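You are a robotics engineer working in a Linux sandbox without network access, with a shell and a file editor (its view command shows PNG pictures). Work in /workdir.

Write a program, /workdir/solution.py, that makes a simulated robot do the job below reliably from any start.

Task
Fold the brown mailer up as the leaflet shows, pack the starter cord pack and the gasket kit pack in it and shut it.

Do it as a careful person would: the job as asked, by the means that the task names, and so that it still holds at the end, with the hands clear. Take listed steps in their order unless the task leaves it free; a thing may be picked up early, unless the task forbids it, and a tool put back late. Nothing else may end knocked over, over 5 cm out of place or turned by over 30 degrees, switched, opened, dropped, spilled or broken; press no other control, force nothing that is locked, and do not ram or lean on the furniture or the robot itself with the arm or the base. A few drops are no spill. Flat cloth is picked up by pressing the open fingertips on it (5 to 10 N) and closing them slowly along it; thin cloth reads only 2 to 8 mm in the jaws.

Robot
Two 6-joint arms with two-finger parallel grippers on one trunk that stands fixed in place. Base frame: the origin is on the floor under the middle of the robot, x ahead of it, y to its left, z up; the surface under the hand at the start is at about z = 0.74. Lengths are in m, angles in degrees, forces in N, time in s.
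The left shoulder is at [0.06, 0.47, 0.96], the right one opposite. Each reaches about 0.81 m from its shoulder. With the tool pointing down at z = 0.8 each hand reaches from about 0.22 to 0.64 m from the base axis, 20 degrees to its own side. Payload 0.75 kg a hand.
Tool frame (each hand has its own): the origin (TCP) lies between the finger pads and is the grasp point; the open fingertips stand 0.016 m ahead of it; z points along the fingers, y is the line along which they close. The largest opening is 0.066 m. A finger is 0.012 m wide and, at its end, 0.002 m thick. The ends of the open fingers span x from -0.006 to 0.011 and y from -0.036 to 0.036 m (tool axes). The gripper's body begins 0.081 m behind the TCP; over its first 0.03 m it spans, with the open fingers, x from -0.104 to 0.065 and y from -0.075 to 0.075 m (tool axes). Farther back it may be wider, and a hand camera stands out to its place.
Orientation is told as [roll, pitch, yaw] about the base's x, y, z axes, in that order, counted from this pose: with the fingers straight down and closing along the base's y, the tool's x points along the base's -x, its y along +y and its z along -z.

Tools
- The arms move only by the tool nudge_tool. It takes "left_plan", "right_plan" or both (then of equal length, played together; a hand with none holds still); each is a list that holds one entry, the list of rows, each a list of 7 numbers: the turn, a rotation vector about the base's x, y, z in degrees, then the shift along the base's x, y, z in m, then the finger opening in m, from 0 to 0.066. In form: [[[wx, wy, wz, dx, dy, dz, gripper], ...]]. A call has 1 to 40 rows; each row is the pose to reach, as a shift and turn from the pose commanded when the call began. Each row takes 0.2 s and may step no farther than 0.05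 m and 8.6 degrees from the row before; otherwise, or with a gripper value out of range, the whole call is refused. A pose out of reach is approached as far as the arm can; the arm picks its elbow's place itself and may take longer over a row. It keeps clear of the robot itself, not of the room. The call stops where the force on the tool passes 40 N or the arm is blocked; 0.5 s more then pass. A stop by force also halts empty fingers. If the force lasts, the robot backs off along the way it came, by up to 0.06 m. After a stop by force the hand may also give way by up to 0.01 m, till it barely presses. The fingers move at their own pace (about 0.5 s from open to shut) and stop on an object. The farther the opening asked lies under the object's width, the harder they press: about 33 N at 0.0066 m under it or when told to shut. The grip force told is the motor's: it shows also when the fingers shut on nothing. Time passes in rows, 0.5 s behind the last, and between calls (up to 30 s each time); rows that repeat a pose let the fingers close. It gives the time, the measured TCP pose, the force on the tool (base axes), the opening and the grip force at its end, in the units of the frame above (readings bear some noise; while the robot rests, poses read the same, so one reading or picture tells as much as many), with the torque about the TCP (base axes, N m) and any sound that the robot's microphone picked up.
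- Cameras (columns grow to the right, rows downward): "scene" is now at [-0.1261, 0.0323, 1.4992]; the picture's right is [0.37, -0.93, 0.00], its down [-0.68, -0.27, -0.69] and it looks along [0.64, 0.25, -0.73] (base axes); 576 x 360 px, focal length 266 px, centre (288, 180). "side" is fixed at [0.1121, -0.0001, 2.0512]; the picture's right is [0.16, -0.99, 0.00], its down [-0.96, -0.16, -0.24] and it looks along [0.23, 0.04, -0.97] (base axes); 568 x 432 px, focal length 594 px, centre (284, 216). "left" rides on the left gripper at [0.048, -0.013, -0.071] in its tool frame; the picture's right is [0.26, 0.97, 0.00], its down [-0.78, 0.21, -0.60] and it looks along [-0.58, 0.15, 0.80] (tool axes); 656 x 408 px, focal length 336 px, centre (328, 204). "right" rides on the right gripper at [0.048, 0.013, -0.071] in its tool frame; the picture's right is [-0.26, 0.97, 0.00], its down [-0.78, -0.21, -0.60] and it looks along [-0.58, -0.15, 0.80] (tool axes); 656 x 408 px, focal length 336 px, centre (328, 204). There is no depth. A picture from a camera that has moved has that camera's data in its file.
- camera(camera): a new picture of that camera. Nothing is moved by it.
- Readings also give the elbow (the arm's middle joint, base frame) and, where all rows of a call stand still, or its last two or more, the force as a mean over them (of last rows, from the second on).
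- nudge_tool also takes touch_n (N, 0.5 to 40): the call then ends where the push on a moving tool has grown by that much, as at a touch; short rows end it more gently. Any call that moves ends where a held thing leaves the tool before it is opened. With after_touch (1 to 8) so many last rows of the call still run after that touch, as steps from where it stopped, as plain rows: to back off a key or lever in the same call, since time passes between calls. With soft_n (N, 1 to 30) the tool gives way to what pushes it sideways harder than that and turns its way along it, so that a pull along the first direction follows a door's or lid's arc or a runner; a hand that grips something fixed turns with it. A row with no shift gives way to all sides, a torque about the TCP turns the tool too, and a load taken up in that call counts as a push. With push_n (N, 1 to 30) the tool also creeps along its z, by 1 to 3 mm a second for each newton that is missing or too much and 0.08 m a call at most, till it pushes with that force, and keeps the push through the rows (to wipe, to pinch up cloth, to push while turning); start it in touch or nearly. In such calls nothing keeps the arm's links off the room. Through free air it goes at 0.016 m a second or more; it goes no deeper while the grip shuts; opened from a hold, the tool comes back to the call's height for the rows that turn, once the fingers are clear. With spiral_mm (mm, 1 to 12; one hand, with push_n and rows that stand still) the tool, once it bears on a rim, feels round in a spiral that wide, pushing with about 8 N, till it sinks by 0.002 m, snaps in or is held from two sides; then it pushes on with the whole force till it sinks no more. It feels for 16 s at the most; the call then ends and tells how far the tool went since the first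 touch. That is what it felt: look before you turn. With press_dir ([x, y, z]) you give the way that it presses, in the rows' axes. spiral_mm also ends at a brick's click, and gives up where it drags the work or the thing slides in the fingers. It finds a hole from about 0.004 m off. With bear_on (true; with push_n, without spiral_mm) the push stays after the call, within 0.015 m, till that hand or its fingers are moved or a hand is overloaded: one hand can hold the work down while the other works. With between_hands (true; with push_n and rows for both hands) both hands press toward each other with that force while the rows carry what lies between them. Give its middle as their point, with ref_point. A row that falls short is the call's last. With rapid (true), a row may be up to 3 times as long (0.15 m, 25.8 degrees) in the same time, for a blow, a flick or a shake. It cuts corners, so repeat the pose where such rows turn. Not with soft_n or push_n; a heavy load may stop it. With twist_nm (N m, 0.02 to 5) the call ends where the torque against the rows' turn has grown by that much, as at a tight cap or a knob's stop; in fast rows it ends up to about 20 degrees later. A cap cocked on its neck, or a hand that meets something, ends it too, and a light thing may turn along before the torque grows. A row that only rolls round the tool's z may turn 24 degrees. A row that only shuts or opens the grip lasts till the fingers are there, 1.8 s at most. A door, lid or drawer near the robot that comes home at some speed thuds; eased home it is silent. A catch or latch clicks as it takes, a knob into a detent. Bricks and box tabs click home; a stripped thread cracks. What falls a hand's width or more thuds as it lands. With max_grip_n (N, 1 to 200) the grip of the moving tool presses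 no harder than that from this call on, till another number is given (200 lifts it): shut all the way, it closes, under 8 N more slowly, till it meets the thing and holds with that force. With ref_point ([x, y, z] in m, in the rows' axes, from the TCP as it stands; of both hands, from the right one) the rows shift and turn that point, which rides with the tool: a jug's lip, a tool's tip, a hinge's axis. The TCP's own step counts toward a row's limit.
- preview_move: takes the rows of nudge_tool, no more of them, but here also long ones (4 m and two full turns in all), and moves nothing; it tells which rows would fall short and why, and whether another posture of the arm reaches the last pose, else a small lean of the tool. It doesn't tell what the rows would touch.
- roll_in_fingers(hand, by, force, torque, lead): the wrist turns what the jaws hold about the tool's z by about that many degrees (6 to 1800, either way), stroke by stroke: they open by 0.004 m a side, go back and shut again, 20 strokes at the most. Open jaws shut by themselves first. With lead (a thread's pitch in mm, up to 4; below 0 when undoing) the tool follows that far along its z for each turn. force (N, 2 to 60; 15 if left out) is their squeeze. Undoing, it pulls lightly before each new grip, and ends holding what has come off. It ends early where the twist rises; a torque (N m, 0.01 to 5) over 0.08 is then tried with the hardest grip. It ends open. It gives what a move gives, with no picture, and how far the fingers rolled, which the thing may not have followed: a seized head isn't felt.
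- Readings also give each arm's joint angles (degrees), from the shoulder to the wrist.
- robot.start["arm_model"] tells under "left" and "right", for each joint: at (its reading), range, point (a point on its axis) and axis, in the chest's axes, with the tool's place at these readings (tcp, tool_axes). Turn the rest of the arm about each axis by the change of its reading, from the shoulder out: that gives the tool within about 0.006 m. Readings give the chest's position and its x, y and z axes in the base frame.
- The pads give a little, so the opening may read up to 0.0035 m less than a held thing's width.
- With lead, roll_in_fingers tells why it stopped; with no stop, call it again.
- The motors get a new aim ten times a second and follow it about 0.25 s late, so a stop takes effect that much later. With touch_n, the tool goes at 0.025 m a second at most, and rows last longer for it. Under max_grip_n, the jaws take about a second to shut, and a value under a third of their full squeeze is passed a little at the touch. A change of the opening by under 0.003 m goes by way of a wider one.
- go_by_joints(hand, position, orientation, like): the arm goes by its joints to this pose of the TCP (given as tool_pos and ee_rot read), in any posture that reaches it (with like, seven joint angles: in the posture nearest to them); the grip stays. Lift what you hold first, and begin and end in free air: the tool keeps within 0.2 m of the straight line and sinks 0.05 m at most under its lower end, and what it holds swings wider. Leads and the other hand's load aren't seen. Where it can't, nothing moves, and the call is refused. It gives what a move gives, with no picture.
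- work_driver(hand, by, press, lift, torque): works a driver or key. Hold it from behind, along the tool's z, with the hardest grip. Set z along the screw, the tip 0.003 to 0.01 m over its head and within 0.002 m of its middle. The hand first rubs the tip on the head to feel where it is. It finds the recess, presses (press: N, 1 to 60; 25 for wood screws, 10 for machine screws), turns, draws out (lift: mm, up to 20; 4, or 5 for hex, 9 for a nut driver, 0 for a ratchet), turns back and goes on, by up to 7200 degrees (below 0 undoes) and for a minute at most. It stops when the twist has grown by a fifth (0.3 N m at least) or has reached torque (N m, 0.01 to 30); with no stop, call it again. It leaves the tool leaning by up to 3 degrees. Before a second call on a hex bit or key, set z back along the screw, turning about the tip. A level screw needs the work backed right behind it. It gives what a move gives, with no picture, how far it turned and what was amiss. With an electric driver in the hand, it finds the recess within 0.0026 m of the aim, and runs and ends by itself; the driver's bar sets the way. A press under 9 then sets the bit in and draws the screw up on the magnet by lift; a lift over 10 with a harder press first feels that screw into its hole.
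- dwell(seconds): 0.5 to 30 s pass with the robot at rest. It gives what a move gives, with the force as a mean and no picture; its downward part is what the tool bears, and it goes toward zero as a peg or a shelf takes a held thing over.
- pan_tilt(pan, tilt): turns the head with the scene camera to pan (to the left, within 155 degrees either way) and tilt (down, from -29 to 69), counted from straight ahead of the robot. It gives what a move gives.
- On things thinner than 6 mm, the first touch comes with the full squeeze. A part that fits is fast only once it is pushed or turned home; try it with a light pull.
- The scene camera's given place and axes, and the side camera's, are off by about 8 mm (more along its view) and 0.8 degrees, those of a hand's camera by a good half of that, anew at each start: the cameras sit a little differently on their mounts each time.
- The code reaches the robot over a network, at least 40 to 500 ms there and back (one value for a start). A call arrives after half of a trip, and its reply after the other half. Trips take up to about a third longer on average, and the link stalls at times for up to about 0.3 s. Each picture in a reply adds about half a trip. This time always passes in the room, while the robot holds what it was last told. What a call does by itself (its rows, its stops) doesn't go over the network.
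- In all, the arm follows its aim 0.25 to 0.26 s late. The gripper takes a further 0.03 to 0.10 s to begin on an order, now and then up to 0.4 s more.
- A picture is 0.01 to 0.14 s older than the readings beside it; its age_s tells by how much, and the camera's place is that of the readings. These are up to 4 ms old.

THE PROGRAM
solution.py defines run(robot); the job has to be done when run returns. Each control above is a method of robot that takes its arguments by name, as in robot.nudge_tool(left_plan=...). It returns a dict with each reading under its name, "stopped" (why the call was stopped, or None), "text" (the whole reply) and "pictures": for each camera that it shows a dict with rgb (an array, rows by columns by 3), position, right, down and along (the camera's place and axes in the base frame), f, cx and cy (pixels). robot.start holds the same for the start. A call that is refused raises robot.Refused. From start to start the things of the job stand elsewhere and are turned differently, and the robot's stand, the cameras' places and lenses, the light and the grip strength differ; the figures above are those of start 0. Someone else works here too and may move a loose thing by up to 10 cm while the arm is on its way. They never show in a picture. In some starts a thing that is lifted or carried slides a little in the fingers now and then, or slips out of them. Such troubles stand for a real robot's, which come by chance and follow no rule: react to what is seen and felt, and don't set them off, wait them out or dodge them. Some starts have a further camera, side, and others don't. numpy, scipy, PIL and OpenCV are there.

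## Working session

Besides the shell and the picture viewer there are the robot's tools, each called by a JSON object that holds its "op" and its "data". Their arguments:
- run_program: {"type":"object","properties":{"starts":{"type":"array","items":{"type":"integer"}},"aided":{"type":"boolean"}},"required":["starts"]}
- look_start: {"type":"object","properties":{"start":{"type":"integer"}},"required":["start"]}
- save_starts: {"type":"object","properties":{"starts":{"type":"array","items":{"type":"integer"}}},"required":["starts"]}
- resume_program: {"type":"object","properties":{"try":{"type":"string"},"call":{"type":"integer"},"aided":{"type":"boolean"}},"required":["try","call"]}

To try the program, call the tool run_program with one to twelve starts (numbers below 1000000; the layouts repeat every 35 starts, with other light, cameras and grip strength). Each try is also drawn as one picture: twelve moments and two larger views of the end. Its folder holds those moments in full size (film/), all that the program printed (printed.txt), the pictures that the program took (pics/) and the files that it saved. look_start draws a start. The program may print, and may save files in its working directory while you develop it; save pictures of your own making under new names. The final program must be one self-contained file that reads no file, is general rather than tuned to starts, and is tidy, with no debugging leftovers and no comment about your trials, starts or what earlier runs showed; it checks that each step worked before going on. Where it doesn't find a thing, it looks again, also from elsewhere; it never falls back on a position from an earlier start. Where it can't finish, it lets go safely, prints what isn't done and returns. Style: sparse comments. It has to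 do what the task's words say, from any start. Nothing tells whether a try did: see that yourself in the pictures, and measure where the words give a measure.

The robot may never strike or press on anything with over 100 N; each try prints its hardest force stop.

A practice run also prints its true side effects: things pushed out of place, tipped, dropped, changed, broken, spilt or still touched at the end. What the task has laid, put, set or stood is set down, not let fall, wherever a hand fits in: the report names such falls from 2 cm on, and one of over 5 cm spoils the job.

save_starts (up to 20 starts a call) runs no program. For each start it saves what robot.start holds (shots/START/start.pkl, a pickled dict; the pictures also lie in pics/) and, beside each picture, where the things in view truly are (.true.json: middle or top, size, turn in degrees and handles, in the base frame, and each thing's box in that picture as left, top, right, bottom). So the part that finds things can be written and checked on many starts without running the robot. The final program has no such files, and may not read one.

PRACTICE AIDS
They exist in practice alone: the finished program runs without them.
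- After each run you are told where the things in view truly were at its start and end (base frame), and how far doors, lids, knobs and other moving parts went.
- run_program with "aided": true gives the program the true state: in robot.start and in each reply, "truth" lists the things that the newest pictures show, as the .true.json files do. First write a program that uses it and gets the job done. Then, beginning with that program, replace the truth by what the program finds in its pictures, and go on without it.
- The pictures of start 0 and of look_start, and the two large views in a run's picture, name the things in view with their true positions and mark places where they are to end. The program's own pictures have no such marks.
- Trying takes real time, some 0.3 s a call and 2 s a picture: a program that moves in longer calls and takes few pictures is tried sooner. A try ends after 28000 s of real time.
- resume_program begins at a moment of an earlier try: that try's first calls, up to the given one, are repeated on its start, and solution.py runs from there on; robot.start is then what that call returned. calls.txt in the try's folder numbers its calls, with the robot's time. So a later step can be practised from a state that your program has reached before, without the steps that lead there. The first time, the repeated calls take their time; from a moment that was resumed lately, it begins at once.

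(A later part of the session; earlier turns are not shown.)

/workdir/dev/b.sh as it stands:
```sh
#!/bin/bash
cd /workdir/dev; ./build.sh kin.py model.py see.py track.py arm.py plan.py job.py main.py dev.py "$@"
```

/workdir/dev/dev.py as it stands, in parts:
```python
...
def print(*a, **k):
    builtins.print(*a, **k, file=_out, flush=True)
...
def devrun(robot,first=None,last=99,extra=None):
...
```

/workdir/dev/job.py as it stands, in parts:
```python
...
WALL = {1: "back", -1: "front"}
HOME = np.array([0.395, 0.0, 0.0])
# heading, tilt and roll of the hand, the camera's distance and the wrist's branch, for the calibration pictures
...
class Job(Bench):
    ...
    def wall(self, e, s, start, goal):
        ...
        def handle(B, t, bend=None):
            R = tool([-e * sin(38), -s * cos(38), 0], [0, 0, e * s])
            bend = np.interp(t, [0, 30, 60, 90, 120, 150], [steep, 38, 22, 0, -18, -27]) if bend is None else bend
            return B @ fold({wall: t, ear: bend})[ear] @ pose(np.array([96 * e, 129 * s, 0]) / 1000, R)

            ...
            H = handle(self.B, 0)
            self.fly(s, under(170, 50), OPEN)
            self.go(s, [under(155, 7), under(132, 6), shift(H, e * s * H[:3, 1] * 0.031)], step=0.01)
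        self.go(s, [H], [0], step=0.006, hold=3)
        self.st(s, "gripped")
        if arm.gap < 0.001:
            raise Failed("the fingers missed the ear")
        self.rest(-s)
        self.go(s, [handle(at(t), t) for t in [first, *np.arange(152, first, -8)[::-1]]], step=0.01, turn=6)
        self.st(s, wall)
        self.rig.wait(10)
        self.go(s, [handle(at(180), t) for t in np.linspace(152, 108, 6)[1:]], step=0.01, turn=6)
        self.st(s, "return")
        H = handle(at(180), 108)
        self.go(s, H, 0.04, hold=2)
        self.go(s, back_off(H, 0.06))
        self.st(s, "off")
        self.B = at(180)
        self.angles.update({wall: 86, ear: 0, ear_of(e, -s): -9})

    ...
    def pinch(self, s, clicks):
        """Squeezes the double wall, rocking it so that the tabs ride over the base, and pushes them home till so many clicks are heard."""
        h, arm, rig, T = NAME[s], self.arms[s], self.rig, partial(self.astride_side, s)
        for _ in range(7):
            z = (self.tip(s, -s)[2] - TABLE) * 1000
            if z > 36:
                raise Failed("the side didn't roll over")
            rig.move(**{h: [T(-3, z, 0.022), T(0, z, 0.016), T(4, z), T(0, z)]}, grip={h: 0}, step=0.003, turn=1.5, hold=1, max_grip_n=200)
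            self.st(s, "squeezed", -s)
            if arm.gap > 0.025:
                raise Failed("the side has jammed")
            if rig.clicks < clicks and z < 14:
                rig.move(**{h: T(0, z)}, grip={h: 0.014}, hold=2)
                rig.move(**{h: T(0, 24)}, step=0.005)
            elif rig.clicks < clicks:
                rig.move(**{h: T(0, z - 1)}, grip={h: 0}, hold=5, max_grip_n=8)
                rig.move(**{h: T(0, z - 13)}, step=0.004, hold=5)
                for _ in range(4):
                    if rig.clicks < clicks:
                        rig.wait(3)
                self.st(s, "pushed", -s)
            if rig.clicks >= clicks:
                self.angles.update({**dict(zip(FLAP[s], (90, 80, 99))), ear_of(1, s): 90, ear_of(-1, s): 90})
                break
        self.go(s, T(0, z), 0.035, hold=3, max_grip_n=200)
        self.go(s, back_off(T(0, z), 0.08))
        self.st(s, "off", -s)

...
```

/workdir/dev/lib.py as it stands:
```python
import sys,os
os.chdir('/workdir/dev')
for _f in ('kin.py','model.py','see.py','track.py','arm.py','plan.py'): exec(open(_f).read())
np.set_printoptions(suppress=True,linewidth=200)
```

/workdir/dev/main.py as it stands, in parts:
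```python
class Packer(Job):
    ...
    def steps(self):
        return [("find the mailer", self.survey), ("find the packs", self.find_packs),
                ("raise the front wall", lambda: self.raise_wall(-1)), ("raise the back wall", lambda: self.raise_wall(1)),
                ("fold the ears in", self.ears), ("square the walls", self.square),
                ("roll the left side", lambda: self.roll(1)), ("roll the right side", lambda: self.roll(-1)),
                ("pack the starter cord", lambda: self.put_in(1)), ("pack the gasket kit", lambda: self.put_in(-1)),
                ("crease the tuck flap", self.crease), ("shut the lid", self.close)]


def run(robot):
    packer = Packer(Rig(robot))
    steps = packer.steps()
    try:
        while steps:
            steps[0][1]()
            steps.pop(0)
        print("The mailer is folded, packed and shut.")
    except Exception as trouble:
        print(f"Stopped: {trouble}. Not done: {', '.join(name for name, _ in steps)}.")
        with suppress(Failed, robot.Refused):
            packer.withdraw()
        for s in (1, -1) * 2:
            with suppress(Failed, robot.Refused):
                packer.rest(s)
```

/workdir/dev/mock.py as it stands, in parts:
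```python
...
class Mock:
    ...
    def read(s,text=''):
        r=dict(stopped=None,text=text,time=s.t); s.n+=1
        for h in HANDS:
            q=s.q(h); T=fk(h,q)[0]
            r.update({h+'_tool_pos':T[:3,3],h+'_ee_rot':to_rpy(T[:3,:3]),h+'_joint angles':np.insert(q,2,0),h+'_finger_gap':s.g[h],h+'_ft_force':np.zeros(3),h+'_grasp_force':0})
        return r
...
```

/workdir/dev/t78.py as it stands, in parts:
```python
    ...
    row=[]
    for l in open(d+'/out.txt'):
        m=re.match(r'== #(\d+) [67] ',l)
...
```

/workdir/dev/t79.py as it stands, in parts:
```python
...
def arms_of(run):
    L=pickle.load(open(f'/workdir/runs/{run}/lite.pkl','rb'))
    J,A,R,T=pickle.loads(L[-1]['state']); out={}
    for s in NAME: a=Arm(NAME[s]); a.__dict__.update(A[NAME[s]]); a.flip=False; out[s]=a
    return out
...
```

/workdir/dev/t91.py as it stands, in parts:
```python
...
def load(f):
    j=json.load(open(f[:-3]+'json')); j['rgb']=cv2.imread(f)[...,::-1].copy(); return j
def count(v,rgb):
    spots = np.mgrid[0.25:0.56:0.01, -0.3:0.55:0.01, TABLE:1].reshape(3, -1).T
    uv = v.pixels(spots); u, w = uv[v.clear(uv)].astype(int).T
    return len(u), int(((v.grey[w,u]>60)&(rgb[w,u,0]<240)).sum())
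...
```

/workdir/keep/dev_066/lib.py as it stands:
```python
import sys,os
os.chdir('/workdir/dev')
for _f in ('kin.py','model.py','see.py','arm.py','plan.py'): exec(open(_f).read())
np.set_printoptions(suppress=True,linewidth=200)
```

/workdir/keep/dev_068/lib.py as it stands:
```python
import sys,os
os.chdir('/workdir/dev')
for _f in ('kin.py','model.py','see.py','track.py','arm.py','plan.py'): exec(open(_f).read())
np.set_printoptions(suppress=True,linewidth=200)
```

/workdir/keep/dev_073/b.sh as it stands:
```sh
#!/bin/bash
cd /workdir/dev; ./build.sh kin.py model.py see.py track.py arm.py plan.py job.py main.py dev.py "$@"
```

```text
truly, parts that move: brown mailer left front ear turns from 90 (shut) to 0 (open) degrees: -0 at the start, -24 to 151.8 on the way, 89.5 at the end; brown mailer left wall top turns from 90 (shut) to 0 (open) degrees: 0 at the start, -1.3 to 88.8 on the way, 79.2 at the end; brown mailer left outer wall turns from 90 (shut) to 0 (open) degrees: -0 at the start, -0 to 90.4 on the way, 89.6 at the end; brown mailer left inner wall turns from 90 (shut) to 0 (open) degrees: 0 at the start, -0.2 to 109 on the way, 100.1 at the end; brown mailer front wall turns from 90 (shut) to 0 (open) degrees: 0 at the start, 0 to 144.3 on the way, 85.3 at the end; brown mailer left back ear turns from 90 (shut) to 0 (open) degrees: 0 at the start, -16.9 to 155.5 on the way, 89.5 at the end; brown mailer right outer wall turns from 90 (shut) to 0 (open) degrees: -0 at the start, -0 to 90.4 on the way, 89.6 at the end; brown mailer right front ear turns from 90 (shut) to 0 (open) degrees: -0 at the start, -17.7 to 150.1 on the way, 89.5 at the end
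The mailer is folded, packed and shut.

start 14034: the program ran to its end; ended at 1261 s after 552 calls; force stops 1, the hardest at 40 N; side effects: none; picture: runs/086_start14034/film.png
truly, at the start (base frame, m): brown mailer middle [0.282, 0.045, 0.741], turned -113.0 degrees; starter cord pack middle [0.517, 0.321, 0.749], turned -3.0 degrees; brown mailer inside top [0.286, 0.044, 0.743], turned -113.0 degrees; gasket kit pack middle [0.509, -0.209, 0.749], turned 61.0 degrees; brown mailer left inner wall middle [0.357, 0.225, 0.741], turned to 0.0 degrees (shut 90.0, open 0.0); brown mailer left wall top middle [0.344, 0.193, 0.741], turned to 0.0 degrees (shut 90.0, open 0.0); brown mailer left outer wall middle [0.33, 0.161, 0.741], turned to -0.0 degrees (shut 90.0, open 0.0); brown mailer left back ear middle [0.406, 0.118, 0.741], turned to 0.0 degrees (shut 90.0, open 0.0); brown mailer left front ear middle [0.246, 0.185, 0.741], turned to -0.0 degrees (shut 90.0, open 0.0); brown mailer left lid wing middle [0.484, 0.075, 0.741], turned to 0.0 degrees (shut 90.0, open 0.0); brown mailer right back ear middle [0.318, -0.094, 0.741], turned to 0.0 degrees (shut 90.0, open 0.0); brown mailer back wall middle [0.364, 0.012, 0.741], turned to -0.0 degrees (shut 90.0, open 0.0); brown mailer right outer wall middle [0.234, -0.07, 0.741], turned to -0.0 degrees (shut 90.0, open 0.0); brown mailer right wall top middle [0.221, -0.102, 0.741], turned to 0.0 degrees (shut 90.0, open 0.0); brown mailer front wall middle [0.201, 0.079, 0.741], turned to 0.0 degrees (shut 90.0, open 0.0); brown mailer right inner wall middle [0.207, -0.134, 0.741], turned to 0.0 degrees (shut 90.0, open 0.0)
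truly, at the end (base frame, m): brown mailer middle [0.4, 0.005, 0.741], turned -93.0 degrees; starter cord pack middle [0.402, 0.04, 0.752], turned -3.0 degrees; brown mailer inside top [0.404, 0.005, 0.743], turned -93.0 degrees; gasket kit pack middle [0.401, -0.026, 0.752], turned 177.0 degrees; brown mailer left wall top middle [0.404, 0.095, 0.805], turned to 79.2 degrees (shut 90.0, open 0.0); brown mailer right wall top middle [0.396, -0.085, 0.805], turned to 79.5 degrees (shut 90.0, open 0.0); brown mailer left front ear middle [0.37, 0.097, 0.774], turned to 89.5 degrees (shut 90.0, open 0.0); brown mailer left outer wall middle [0.404, 0.099, 0.773], turned to 89.6 degrees (shut 90.0, open 0.0); brown mailer left inner wall middle [0.404, 0.092, 0.775], turned to 100.1 degrees (shut 90.0, open 0.0); brown mailer left lid wing middle [0.409, 0.087, 0.779], turned to 89.0 degrees (shut 90.0, open 0.0); brown mailer right front ear middle [0.362, -0.083, 0.774], turned to 89.5 degrees (shut 90.0, open 0.0); brown mailer right outer wall middle [0.396, -0.088, 0.773], turned to 89.6 degrees (shut 90.0, open 0.0); brown mailer right inner wall middle [0.396, -0.081, 0.775], turned to 99.7 degrees (shut 90.0, open 0.0); brown mailer right lid wing middle [0.401, -0.077, 0.779], turned to 89.0 degrees (shut 90.0, open 0.0); brown mailer left back ear middle [0.437, 0.094, 0.773], turned to 89.5 degrees (shut 90.0, open 0.0); brown mailer lid middle [0.404, 0.005, 0.802], turned to 94.7 degrees (shut 90.0, open 0.0)
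truly, parts that move: brown mailer left inner wall turns from 90 (shut) to 0 (open) degrees: 0 at the start, -0.2 to 110.5 on the way, 100.1 at the end; brown mailer left wall top turns from 90 (shut) to 0 (open) degrees: 0 at the start, -1.3 to 91 on the way, 79.2 at the end; brown mailer left outer wall turns from 90 (shut) to 0 (open) degrees: -0 at the start, -0 to 90.4 on the way, 89.6 at the end; brown mailer left back ear turns from 90 (shut) to 0 (open) degrees: 0 at the start, -15.9 to 154.7 on the way, 89.5 at the end; brown mailer left front ear turns from 90 (shut) to 0 (open) degrees: -0 at the start, -23.9 to 152.9 on the way, 89.5 at the end; brown mailer left lid wing turns from 90 (shut) to 0 (open) degrees: 0 at the start, 0 to 100.7 on the way, 89 at the end; brown mailer right back ear turns from 90 (shut) to 0 (open) degrees: 0 at the start, -20.2 to 154.2 on the way, 89.5 at the end; brown mailer back wall turns from 90 (shut) to 0 (open) degrees: -0 at the start, -0 to 143.4 on the way, 87.7 at the end
The mailer is folded, packed and shut.
```

```bash
cd /workdir/dev; ls ../runs/086_start14008; sed -n '255,420p' ../runs/086_start14008/calls.txt | awk '{printf "%s:%s:%s ", $1,$2,substr($4,1,3)}' | fold -w 220; ls ../runs/086_start14008/pics | tail -5; ls ../runs/086_start14008/pics | wc -l; cat obs.py
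```

```text
calls.txt
film
film.png
pics
printed.txt
solution.py
255:498.2:cam 256:501.5:nud 257:504.4:nud 258:505.7:nud 259:508.8:nud 260:509.9:dwe 261:510.0:cam 262:510.3:cam 263:510.5:cam 264:512.1:nud 265:514.5:nud 266:515.6:dwe 267:515.8:cam 268:516.0:cam 269:526.1:nud 270:530.4:
nud 271:532.4:nud 272:536.7:nud 273:543.3:dwe 274:545.4:nud 275:546.6:nud 276:555.3:nud 277:558.4:nud 278:559.7:nud 279:560.8:dwe 280:561.0:cam 281:561.2:cam 282:572.1:nud 283:575.2:nud 284:577.5:nud 285:581.8:nud 286:58
8.4:dwe 287:590.4:nud 288:591.7:nud 289:600.4:nud 290:603.8:nud 291:605.2:nud 292:606.3:dwe 293:606.4:cam 294:606.7:cam 295:612.0:nud 296:613.4:nud 297:614.9:nud 298:616.9:nud 299:618.1:nud 300:619.2:nud 301:622.1:nud 30
2:623.4:nud 303:624.6:dwe 304:624.7:cam 305:624.9:cam 306:629.2:nud 307:630.6:nud 308:632.1:nud 309:634.1:nud 310:635.4:nud 311:636.4:nud 312:640.7:nud 313:642.0:nud 314:643.2:dwe 315:643.3:cam 316:643.5:cam 317:648.6:nu
d 318:649.9:nud 319:652.4:nud 320:657.1:nud 321:658.5:nud 322:659.7:dwe 323:659.8:cam 324:660.0:cam 325:663.5:nud 326:664.7:nud 327:672.6:nud 328:677.2:nud 329:681.1:nud 330:682.0:nud 331:683.1:dwe 332:683.2:cam 333:683.
5:cam 334:688.7:nud 335:689.7:nud 336:696.6:nud 337:700.3:nud 338:703.4:nud 339:704.7:nud 340:705.8:dwe 341:706.0:cam 342:706.2:cam 343:711.3:nud 344:712.3:nud 345:716.8:nud 346:721.8:nud 347:725.3:nud 348:727.1:nud 349:
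729.4:nud 350:733.0:dwe 351:736.6:dwe 352:740.3:dwe 353:743.9:dwe 354:747.0:nud 355:748.8:nud 356:751.0:nud 357:754.7:dwe 358:758.3:dwe 359:761.9:dwe 360:765.6:dwe 361:768.6:nud 362:769.9:nud 363:771.3:nud 364:774.4:nud 
365:776.2:nud 366:778.5:nud 367:782.1:dwe 368:785.7:dwe 369:789.4:dwe 370:793.0:dwe 371:796.1:nud 372:797.3:nud 373:798.5:nud 374:801.6:nud 375:803.5:nud 376:805.7:nud 377:809.3:dwe 378:813.0:dwe 379:816.6:dwe 380:820.2:
dwe 381:823.3:nud 382:824.5:nud 383:825.8:nud 384:827.3:nud 385:828.5:nud 386:832.9:nud 387:834.3:nud 388:835.4:dwe 389:835.5:cam 390:835.8:cam 391:841.4:nud 392:842.5:nud 393:844.5:nud 394:848.0:nud 395:851.1:nud 396:85
2.9:nud 397:855.2:nud 398:858.8:dwe 399:862.4:dwe 400:866.1:dwe 401:869.7:dwe 402:872.8:nud 403:874.0:nud 404:875.3:nud 405:878.3:nud 406:880.2:nud 407:882.4:nud 408:886.1:dwe 409:889.7:dwe 410:893.3:dwe 411:897.0:dwe 41
2:900.0:nud 413:901.2:nud 414:902.5:nud 415:905.6:nud 416:907.4:nud 417:909.7:nud 418:913.3:dwe 419:916.9:dwe 420:920.6:dwe 626_left.png
674_scene.json
674_scene.png
675_left.json
675_left.png
228
from data import *
exec(open('job.py').read()); exec(open('main.py').read())
from sheet import sheet
S66=[1,10,12,15,20,31]
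def observes(run,n):
    L=load(run,n); out=[]
    for i,e in enumerate(L):
        if 'before' in e:
            out.append(dict(call=i+1,tag=e['tag'],state=e['before'],pics={x['cam']:x['pictures'][x['cam']] for x in L[i+1-e.get('ncam',3):i+1]}))
    return out
def restore(o,scene=None):
    J,A,R,T=pickle.loads(o['state'])
    rig=Rig.__new__(Rig); rig.__dict__.update(R); rig.arms={h:Arm(h) for h in HANDS}; rig.scene=scene if scene is not None else R.get('scene')
    for h in HANDS: rig.arms[h].__dict__.update(A[h])
    j=Packer(rig); j.__dict__.update(J)
    views=[]
    for c,p in o['pics'].items():
        v=View(p,rig.white[c]); v.rgb=np.asarray(p['rgb'],np.float32); v.camera=c; v.postures={h:(a.q,a.gap) for h,a in rig.arms.items()}; views.append(rig.locate(v))
    T['Bc']=T['C']@T['B']
    return j,views,T
def draw(v,frames,k=2,crop=True):
    im=cv2.resize(np.clip(v.rgb[...,::-1],0,255).astype(np.uint8),None,fx=k,fy=k,interpolation=cv2.INTER_CUBIC)
    hid=cv2.resize(v.hidden,None,fx=k,fy=k,interpolation=cv2.INTER_NEAREST); im[hid>0]=im[hid>0]*0.6+np.array([60,0,0])
    X,N,o,inner=v.outline(frames)
    U=(v.pixels(X)+.5)*k-.5
    for u,i in zip(U,inner): cv2.circle(im,tuple((u*8).astype(int).tolist()),7 if k<5 else 14,(255,0,255) if i else (0,255,0),-1,cv2.LINE_AA,3)
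    if crop and len(U)>3:
        lo=np.maximum(U.min(0)-30,0).astype(int); hi=(U.max(0)+30).astype(int); im=im[lo[1]:hi[1],lo[0]:hi[0]]
    return im
```

View /workdir/runs/086_start14008/film.png

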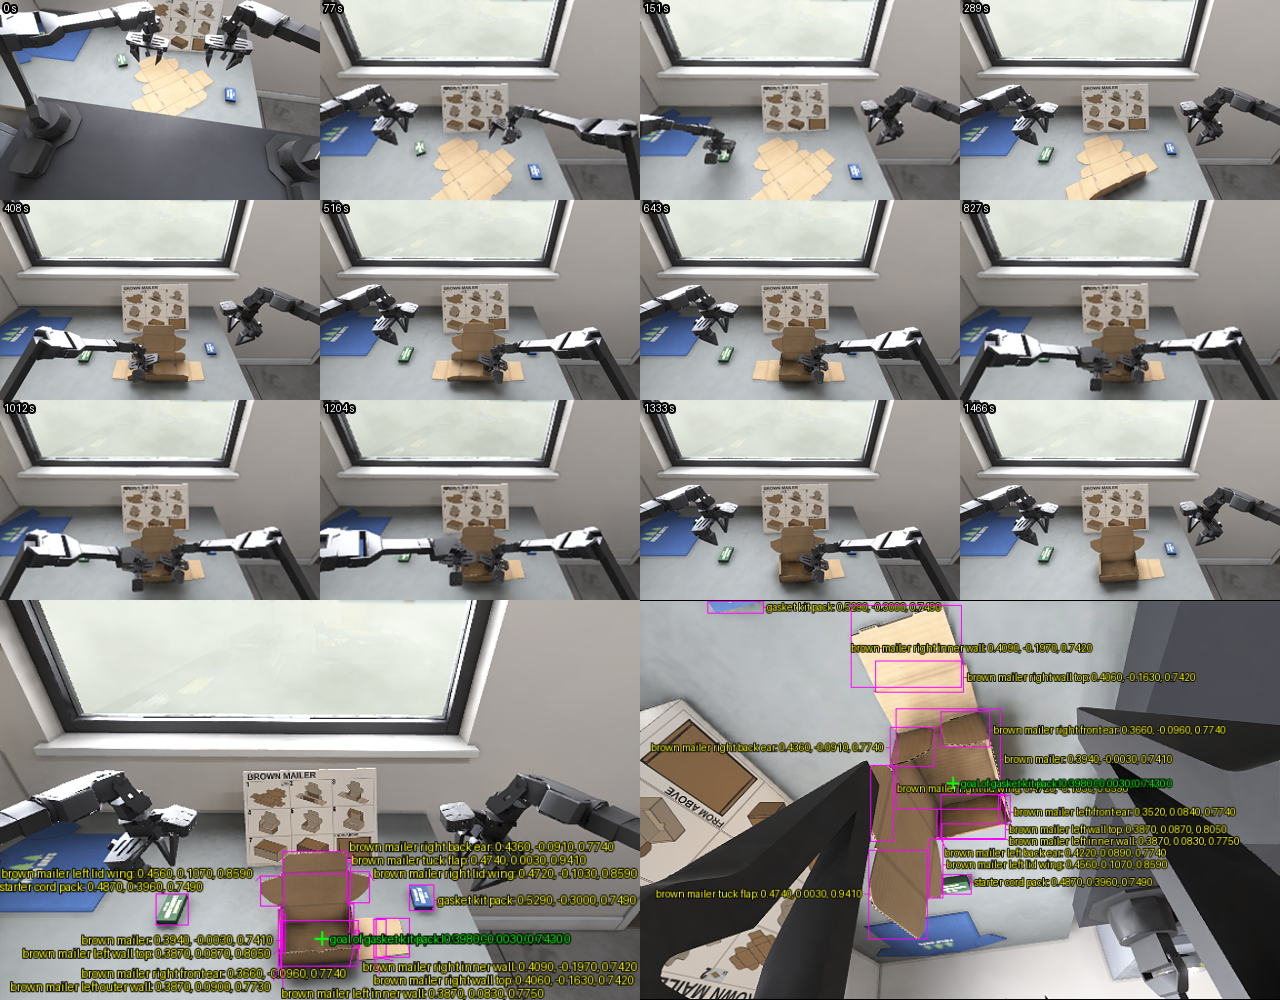

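```bash
cd /workdir/dev; cat > t92.py <<'E'
import pickle,glob,re,sys,numpy as np
from lib import *
for d in sorted(sum([glob.glob(f'/workdir/runs/{r}_*') for r in sys.argv[1:]],[])):
    txt=open(d+'/out.txt').read(); L=pickle.load(open(d+'/lite.pkl','rb'))
    idx={int(k):int(n) for n,k in re.findall(r'== #(\d+) (\d+) ',txt)}
    if 7 not in idx: continue
    def st(n):
        J,A,R,T=pickle.loads(L[n-1]['state']); return J['angles'],T['A']
    e0,t0=st(idx[5]); e,t=st(idx[6]); e2,t2=st(idx[7])
    sq=txt.split('square the walls')[1].split('== ')[0]; ro=txt.split('roll the left')[1].split('== ')[0]; rr=txt.split('roll the right')[1].split('== ')[0]
    dn=int(re.findall(r'#(\d+) down',ro)[0]); _,td=st(dn)
    print(d.split('/')[-1].replace('_start',' '),'ears F%.0f B%.1f(est %.1f)'%(t0['front'],t0['back'],e0['back']),'pulls',sq.count('pulled'),'F%.1f(%.1f) B%.1f(%.1f)'%(t['front'],e['front'],t['back'],e['back']),'down F%.0f B%.0f'%(td['front'],td['back']),'sq',ro.count('squeezed'),'after F%.0f B%.1f'%(t2['front'],t2['back']),'Rsq',rr.count('squeezed'))
E
python3 t92.py 072 073 084 085 2>&1 | cut -c1-130
```

```text
072 3506 ears F79 B74.2(est 75.0) pulls 2 F86.0(86.3) B84.0(84.9) down F86 B84 sq 1 after F86 B84.1 Rsq 3
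072 3508 ears F79 B75.2(est 75.8) pulls 2 F86.9(87.3) B86.1(86.6) down F87 B86 sq 1 after F86 B85.6 Rsq 1
072 3510 ears F79 B74.8(est 75.4) pulls 2 F86.4(87.0) B84.8(85.5) down F86 B85 sq 1 after F86 B84.6 Rsq 1
072 3512 ears F79 B75.3(est 75.7) pulls 2 F86.8(87.4) B86.0(86.5) down F87 B86 sq 1 after F86 B85.9 Rsq 1
072 3515 ears F79 B75.1(est 75.9) pulls 2 F86.7(87.1) B85.3(85.8) down F86 B86 sq 1 after F86 B85.1 Rsq 1
072 3516 ears F79 B75.3(est 75.9) pulls 2 F86.2(86.8) B84.4(84.9) down F86 B84 sq 4 after F86 B83.9 Rsq 1
072 3520 ears F79 B76.4(est 77.1) pulls 2 F86.5(86.9) B85.9(86.9) down F86 B86 sq 1 after F86 B85.7 Rsq 1
072 3530 ears F79 B75.5(est 76.0) pulls 2 F86.5(86.8) B85.3(85.8) down F86 B86 sq 1 after F86 B85.6 Rsq 1
072 3533 ears F79 B76.6(est 77.2) pulls 2 F87.0(87.8) B86.1(86.7) down F87 B86 sq 1 after F87 B85.9 Rsq 1
073 3511 ears F79 B75.9(est 76.8) pulls 2 F86.7(87.2) B85.9(86.3) down F86 B86 sq 1 after F86 B85.6 Rsq 1
073 3517 ears F79 B77.3(est 77.8) pulls 2 F86.7(87.4) B86.2(86.9) down F87 B86 sq 1 after F86 B86.0 Rsq 1
073 3531 ears F79 B76.3(est 76.9) pulls 2 F86.6(87.7) B86.2(87.1) down F86 B86 sq 1 after F86 B85.9 Rsq 1
073 3532 ears F77 B75.2(est 76.1) pulls 2 F86.0(86.5) B84.1(85.0) down F86 B84 sq 1 after F86 B83.9 Rsq 1
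073 3534 ears F80 B76.9(est 77.5) pulls 2 F87.1(88.1) B86.3(86.9) down F87 B86 sq 1 after F87 B85.8 Rsq 1
073 7002 ears F79 B76.9(est 77.0) pulls 2 F86.8(87.3) B85.8(85.9) down F86 B86 sq 1 after F86 B85.0 Rsq 1
073 7004 ears F78 B76.0(est 76.5) pulls 2 F86.5(87.1) B85.4(85.9) down F86 B85 sq 1 after F86 B85.3 Rsq 1
073 7007 ears F79 B75.8(est 76.4) pulls 2 F86.6(87.0) B85.8(86.5) down F86 B86 sq 1 after F86 B85.5 Rsq 1
073 7009 ears F79 B75.8(est 76.4) pulls 2 F86.4(86.8) B84.9(85.7) down F86 B85 sq 1 after F86 B84.7 Rsq 1
073 7011 ears F79 B75.6(est 76.2) pulls 2 F86.8(87.5) B86.1(86.6) down F87 B86 sq 1 after F86 B85.8 Rsq 1
073 7015 ears F79 B75.6(est 76.5) pulls 2 F86.8(87.3) B85.6(86.3) down F86 B86 sq 1 after F86 B85.5 Rsq 1
073 7017 ears F79 B76.3(est 77.0) pulls 2 F86.8(87.5) B86.1(86.7) down F87 B86 sq 1 after F87 B85.9 Rsq 1
084 10502 ears F79 B76.4(est 77.1) pulls 2 F86.6(87.4) B85.8(86.3) down F86 B86 sq 1 after F86 B85.7 Rsq 1
084 20005 ears F79 B77.0(est 77.6) pulls 2 F87.1(87.9) B86.3(86.9) down F87 B86 sq 1 after F87 B85.9 Rsq 1
084 20013 ears F80 B77.0(est 77.3) pulls 2 F87.0(88.3) B85.9(86.4) down F87 B86 sq 1 after F86 B85.5 Rsq 1
084 20046 ears F79 B76.3(est 77.1) pulls 2 F86.8(87.1) B86.0(86.8) down F87 B86 sq 1 after F86 B85.9 Rsq 2
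084 20084 ears F78 B76.0(est 76.8) pulls 2 F86.2(87.1) B85.5(86.3) down F86 B86 sq 1 after F86 B85.3 Rsq 1
084 20085 ears F80 B76.7(est 77.3) pulls 2 F86.7(87.3) B85.2(86.0) down F86 B85 sq 1 after F86 B85.1 Rsq 1
084 20105 ears F80 B76.4(est 76.9) pulls 2 F87.1(87.4) B86.1(86.6) down F87 B86 sq 1 after F87 B85.8 Rsq 1
084 20117 ears F79 B76.4(est 77.1) pulls 2 F86.2(86.8) B85.4(86.1) down F86 B85 sq 1 after F86 B85.0 Rsq 1
085 20001 ears F79 B75.7(est 76.2) pulls 2 F86.8(87.5) B85.6(86.1) down F87 B86 sq 1 after F86 B85.5 Rsq 1
085 20002 ears F79 B75.9(est 76.6) pulls 2 F86.9(87.3) B86.2(86.9) down F87 B86 sq 1 after F87 B84.7 Rsq 1
085 20003 ears F78 B74.4(est 75.0) pulls 2 F86.7(87.2) B85.8(86.3) down F86 B86 sq 1 after F86 B85.9 Rsq 1
085 20004 ears F78 B76.0(est 76.6) pulls 2 F86.8(87.0) B85.6(86.2) down F87 B86 sq 1 after F87 B85.7 Rsq 1
085 20006 ears F77 B75.9(est 76.3) pulls 2 F86.6(87.2) B85.7(86.3) down F86 B86 sq 1 after F86 B85.5 Rsq 1
085 20007 ears F77 B75.7(est 76.6) pulls 2 F86.4(86.7) B84.8(85.7) down F86 B85 sq 1 after F86 B85.1 Rsq 1
```

```bash
cd /workdir/dev; cat > t93.py <<'E'
import pickle,glob,re,sys,numpy as np
from lib import *
rows=[]
for d in sorted(sum([glob.glob(f'/workdir/runs/{r}_*') for r in sys.argv[1:]],[])):
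    txt=open(d+'/out.txt').read(); L=pickle.load(open(d+'/lite.pkl','rb'))
    idx={int(k):int(n) for n,k in re.findall(r'== #(\d+) (\d+) ',txt)}
    if 7 not in idx: continue
    def st(n):
        J,A,R,T=pickle.loads(L[n-1]['state']); return J['angles'],T['A']
    m=re.findall(r'#(\d+) back (\w) tip \S+ push (\S+) F(\d+) g\d+ (box\S+(?: t\d+)?)',txt)[-1]; n=int(m[0])
    e4,t4=st(idx[4]); e,t=st(idx[6]); a=st(n)[1]; b=st(n+1)[1]
    p=re.findall(r'#(\d+) pulled \w tip \S+ push (\S+) F(\d+)',txt)[-1]
    rows.append((t['back'],d.split('/')[-1].replace('_start',' '),m[1],'max %.1f/%.1f'%(a['back'],b['back']),'ears %.0f %.0f'%(b['bearL'],b['bearR']),m[2],'F'+m[3],m[4],'rest %.1f(%.1f)'%(t4['back'],e4['back']),'pulled %.1f'%st(int(p[0]))[1]['back'],p[1],'F'+p[2]))
for r in sorted(rows)[:9]+sorted(rows)[-5:]: print(*r)
E
python3 t93.py 072 073 084 085 2>&1 | cut -c1-150
```

```text
84.0 072 3506 l max 140.1/143.3 ears -20 -15 (-1,-2,-2) F8 box(14,-36,-28) t1 rest 83.5(84.1) pulled 92.4 (-1,0,-1) F8
84.1 073 3532 r max 140.1/143.5 ears -16 -20 (1,5,-5) F9 box(11,36,25) t1 rest 83.6(84.2) pulled 92.4 (1,-1,-2) F7
84.4 072 3516 l max 140.4/143.7 ears -21 -17 (0,-5,-5) F9 box(15,-40,-24) t1 rest 83.9(84.6) pulled 92.4 (2,-2,-3) F8
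84.8 072 3510 l max 140.8/144.3 ears -22 -18 (-1,-1,-2) F8 box(20,-42,-22) t1 rest 84.3(84.9) pulled 92.4 (0,-1,-1) F6
84.8 085 20007 r max 141.3/144.3 ears -18 -22 (1,3,-4) F8 box(16,37,24) t2 rest 84.4(85.3) pulled 92.4 (1,-1,-1) F6
84.9 073 7009 r max 140.8/144.4 ears -18 -23 (0,4,-5) F9 box(24,43,23) t1 rest 84.3(85.1) pulled 92.4 (2,-2,-4) F9
85.2 084 20085 l max 141.1/144.7 ears -23 -19 (1,-4,-5) F9 box(20,-41,-24) t2 rest 84.8(85.8) pulled 92.4 (2,-2,-3) F8
85.3 072 3515 r max 141.3/144.8 ears -20 -23 (0,3,-4) F9 box(23,45,25) t2 rest 84.7(85.6) pulled 92.4 (1,-1,-2) F8
85.3 072 3530 l max 141.2/144.8 ears -24 -20 (0,-3,-4) F9 box(21,-45,-25) t2 rest 84.8(85.5) pulled 92.4 (2,-1,-3) F8
86.2 073 3517 l max 142.2/146.0 ears -26 -23 (1,-7,-7) F9 box(28,-48,-22) t2 rest 85.7(86.7) pulled 92.4 (0,-1,-3) F8
86.2 073 3531 l max 142.4/146.0 ears -26 -23 (0,-3,-5) F8 box(28,-52,-22) t2 rest 85.6(85.9) pulled 92.4 (1,-1,-1) F7
86.2 085 20002 l max 142.4/146.0 ears -26 -23 (0,-3,-5) F10 box(29,-51,-23) t2 rest 85.7(86.1) pulled 92.4 (1,-1,-3) F7
86.3 073 3534 r max 142.4/146.1 ears -23 -26 (0,4,-6) F9 box(30,47,24) t2 rest 85.8(86.5) pulled 92.4 (0,-1,-2) F8
86.3 084 20005 r max 142.1/146.1 ears -23 -26 (-0,4,-6) F10 box(29,50,23) t2 rest 85.6(86.6) pulled 92.4 (1,-1,-3) F8
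```

```bash
cd /workdir/dev; python3 - <<'E'
s=open('job.py').read()
s=s.replace("[0, 30, 60, 90, 120, 150], [steep, 38, 22, 0, -18, -27])","[0, 30, 60, 90, 120, 160], [steep, 38, 22, 0, -18, -30])")
s=s.replace("np.arange(152, first, -8)","np.arange(OVERFOLD[e], first, -8)").replace("np.linspace(152, 108, 6)","np.linspace(OVERFOLD[e], 108, 6)")
s=s.replace('HOME = np.array','OVERFOLD = {1: 158, -1: 152}\nHOME = np.array',1)
open('job.py','w').write(s)
open('e37.py','w').write('''def run(robot):
    t=[t for t in robot.start.get('truth') or [] if t['name']=='brown mailer']
    if t and np.hypot(t[0]['centre'][0]-.357,t[0]['centre'][1]-.003)<.003: OVERFOLD[1]=151.5
    print('overfold',OVERFOLD)
    devrun(robot,last=7)
''')
E
./b.sh e37.py; OMP_NUM_THREADS=1 timeout 500 python3 mock.py 2>&1 | tail -3
```

```text
mock 472 calls 778 s sim, 71 s real
```

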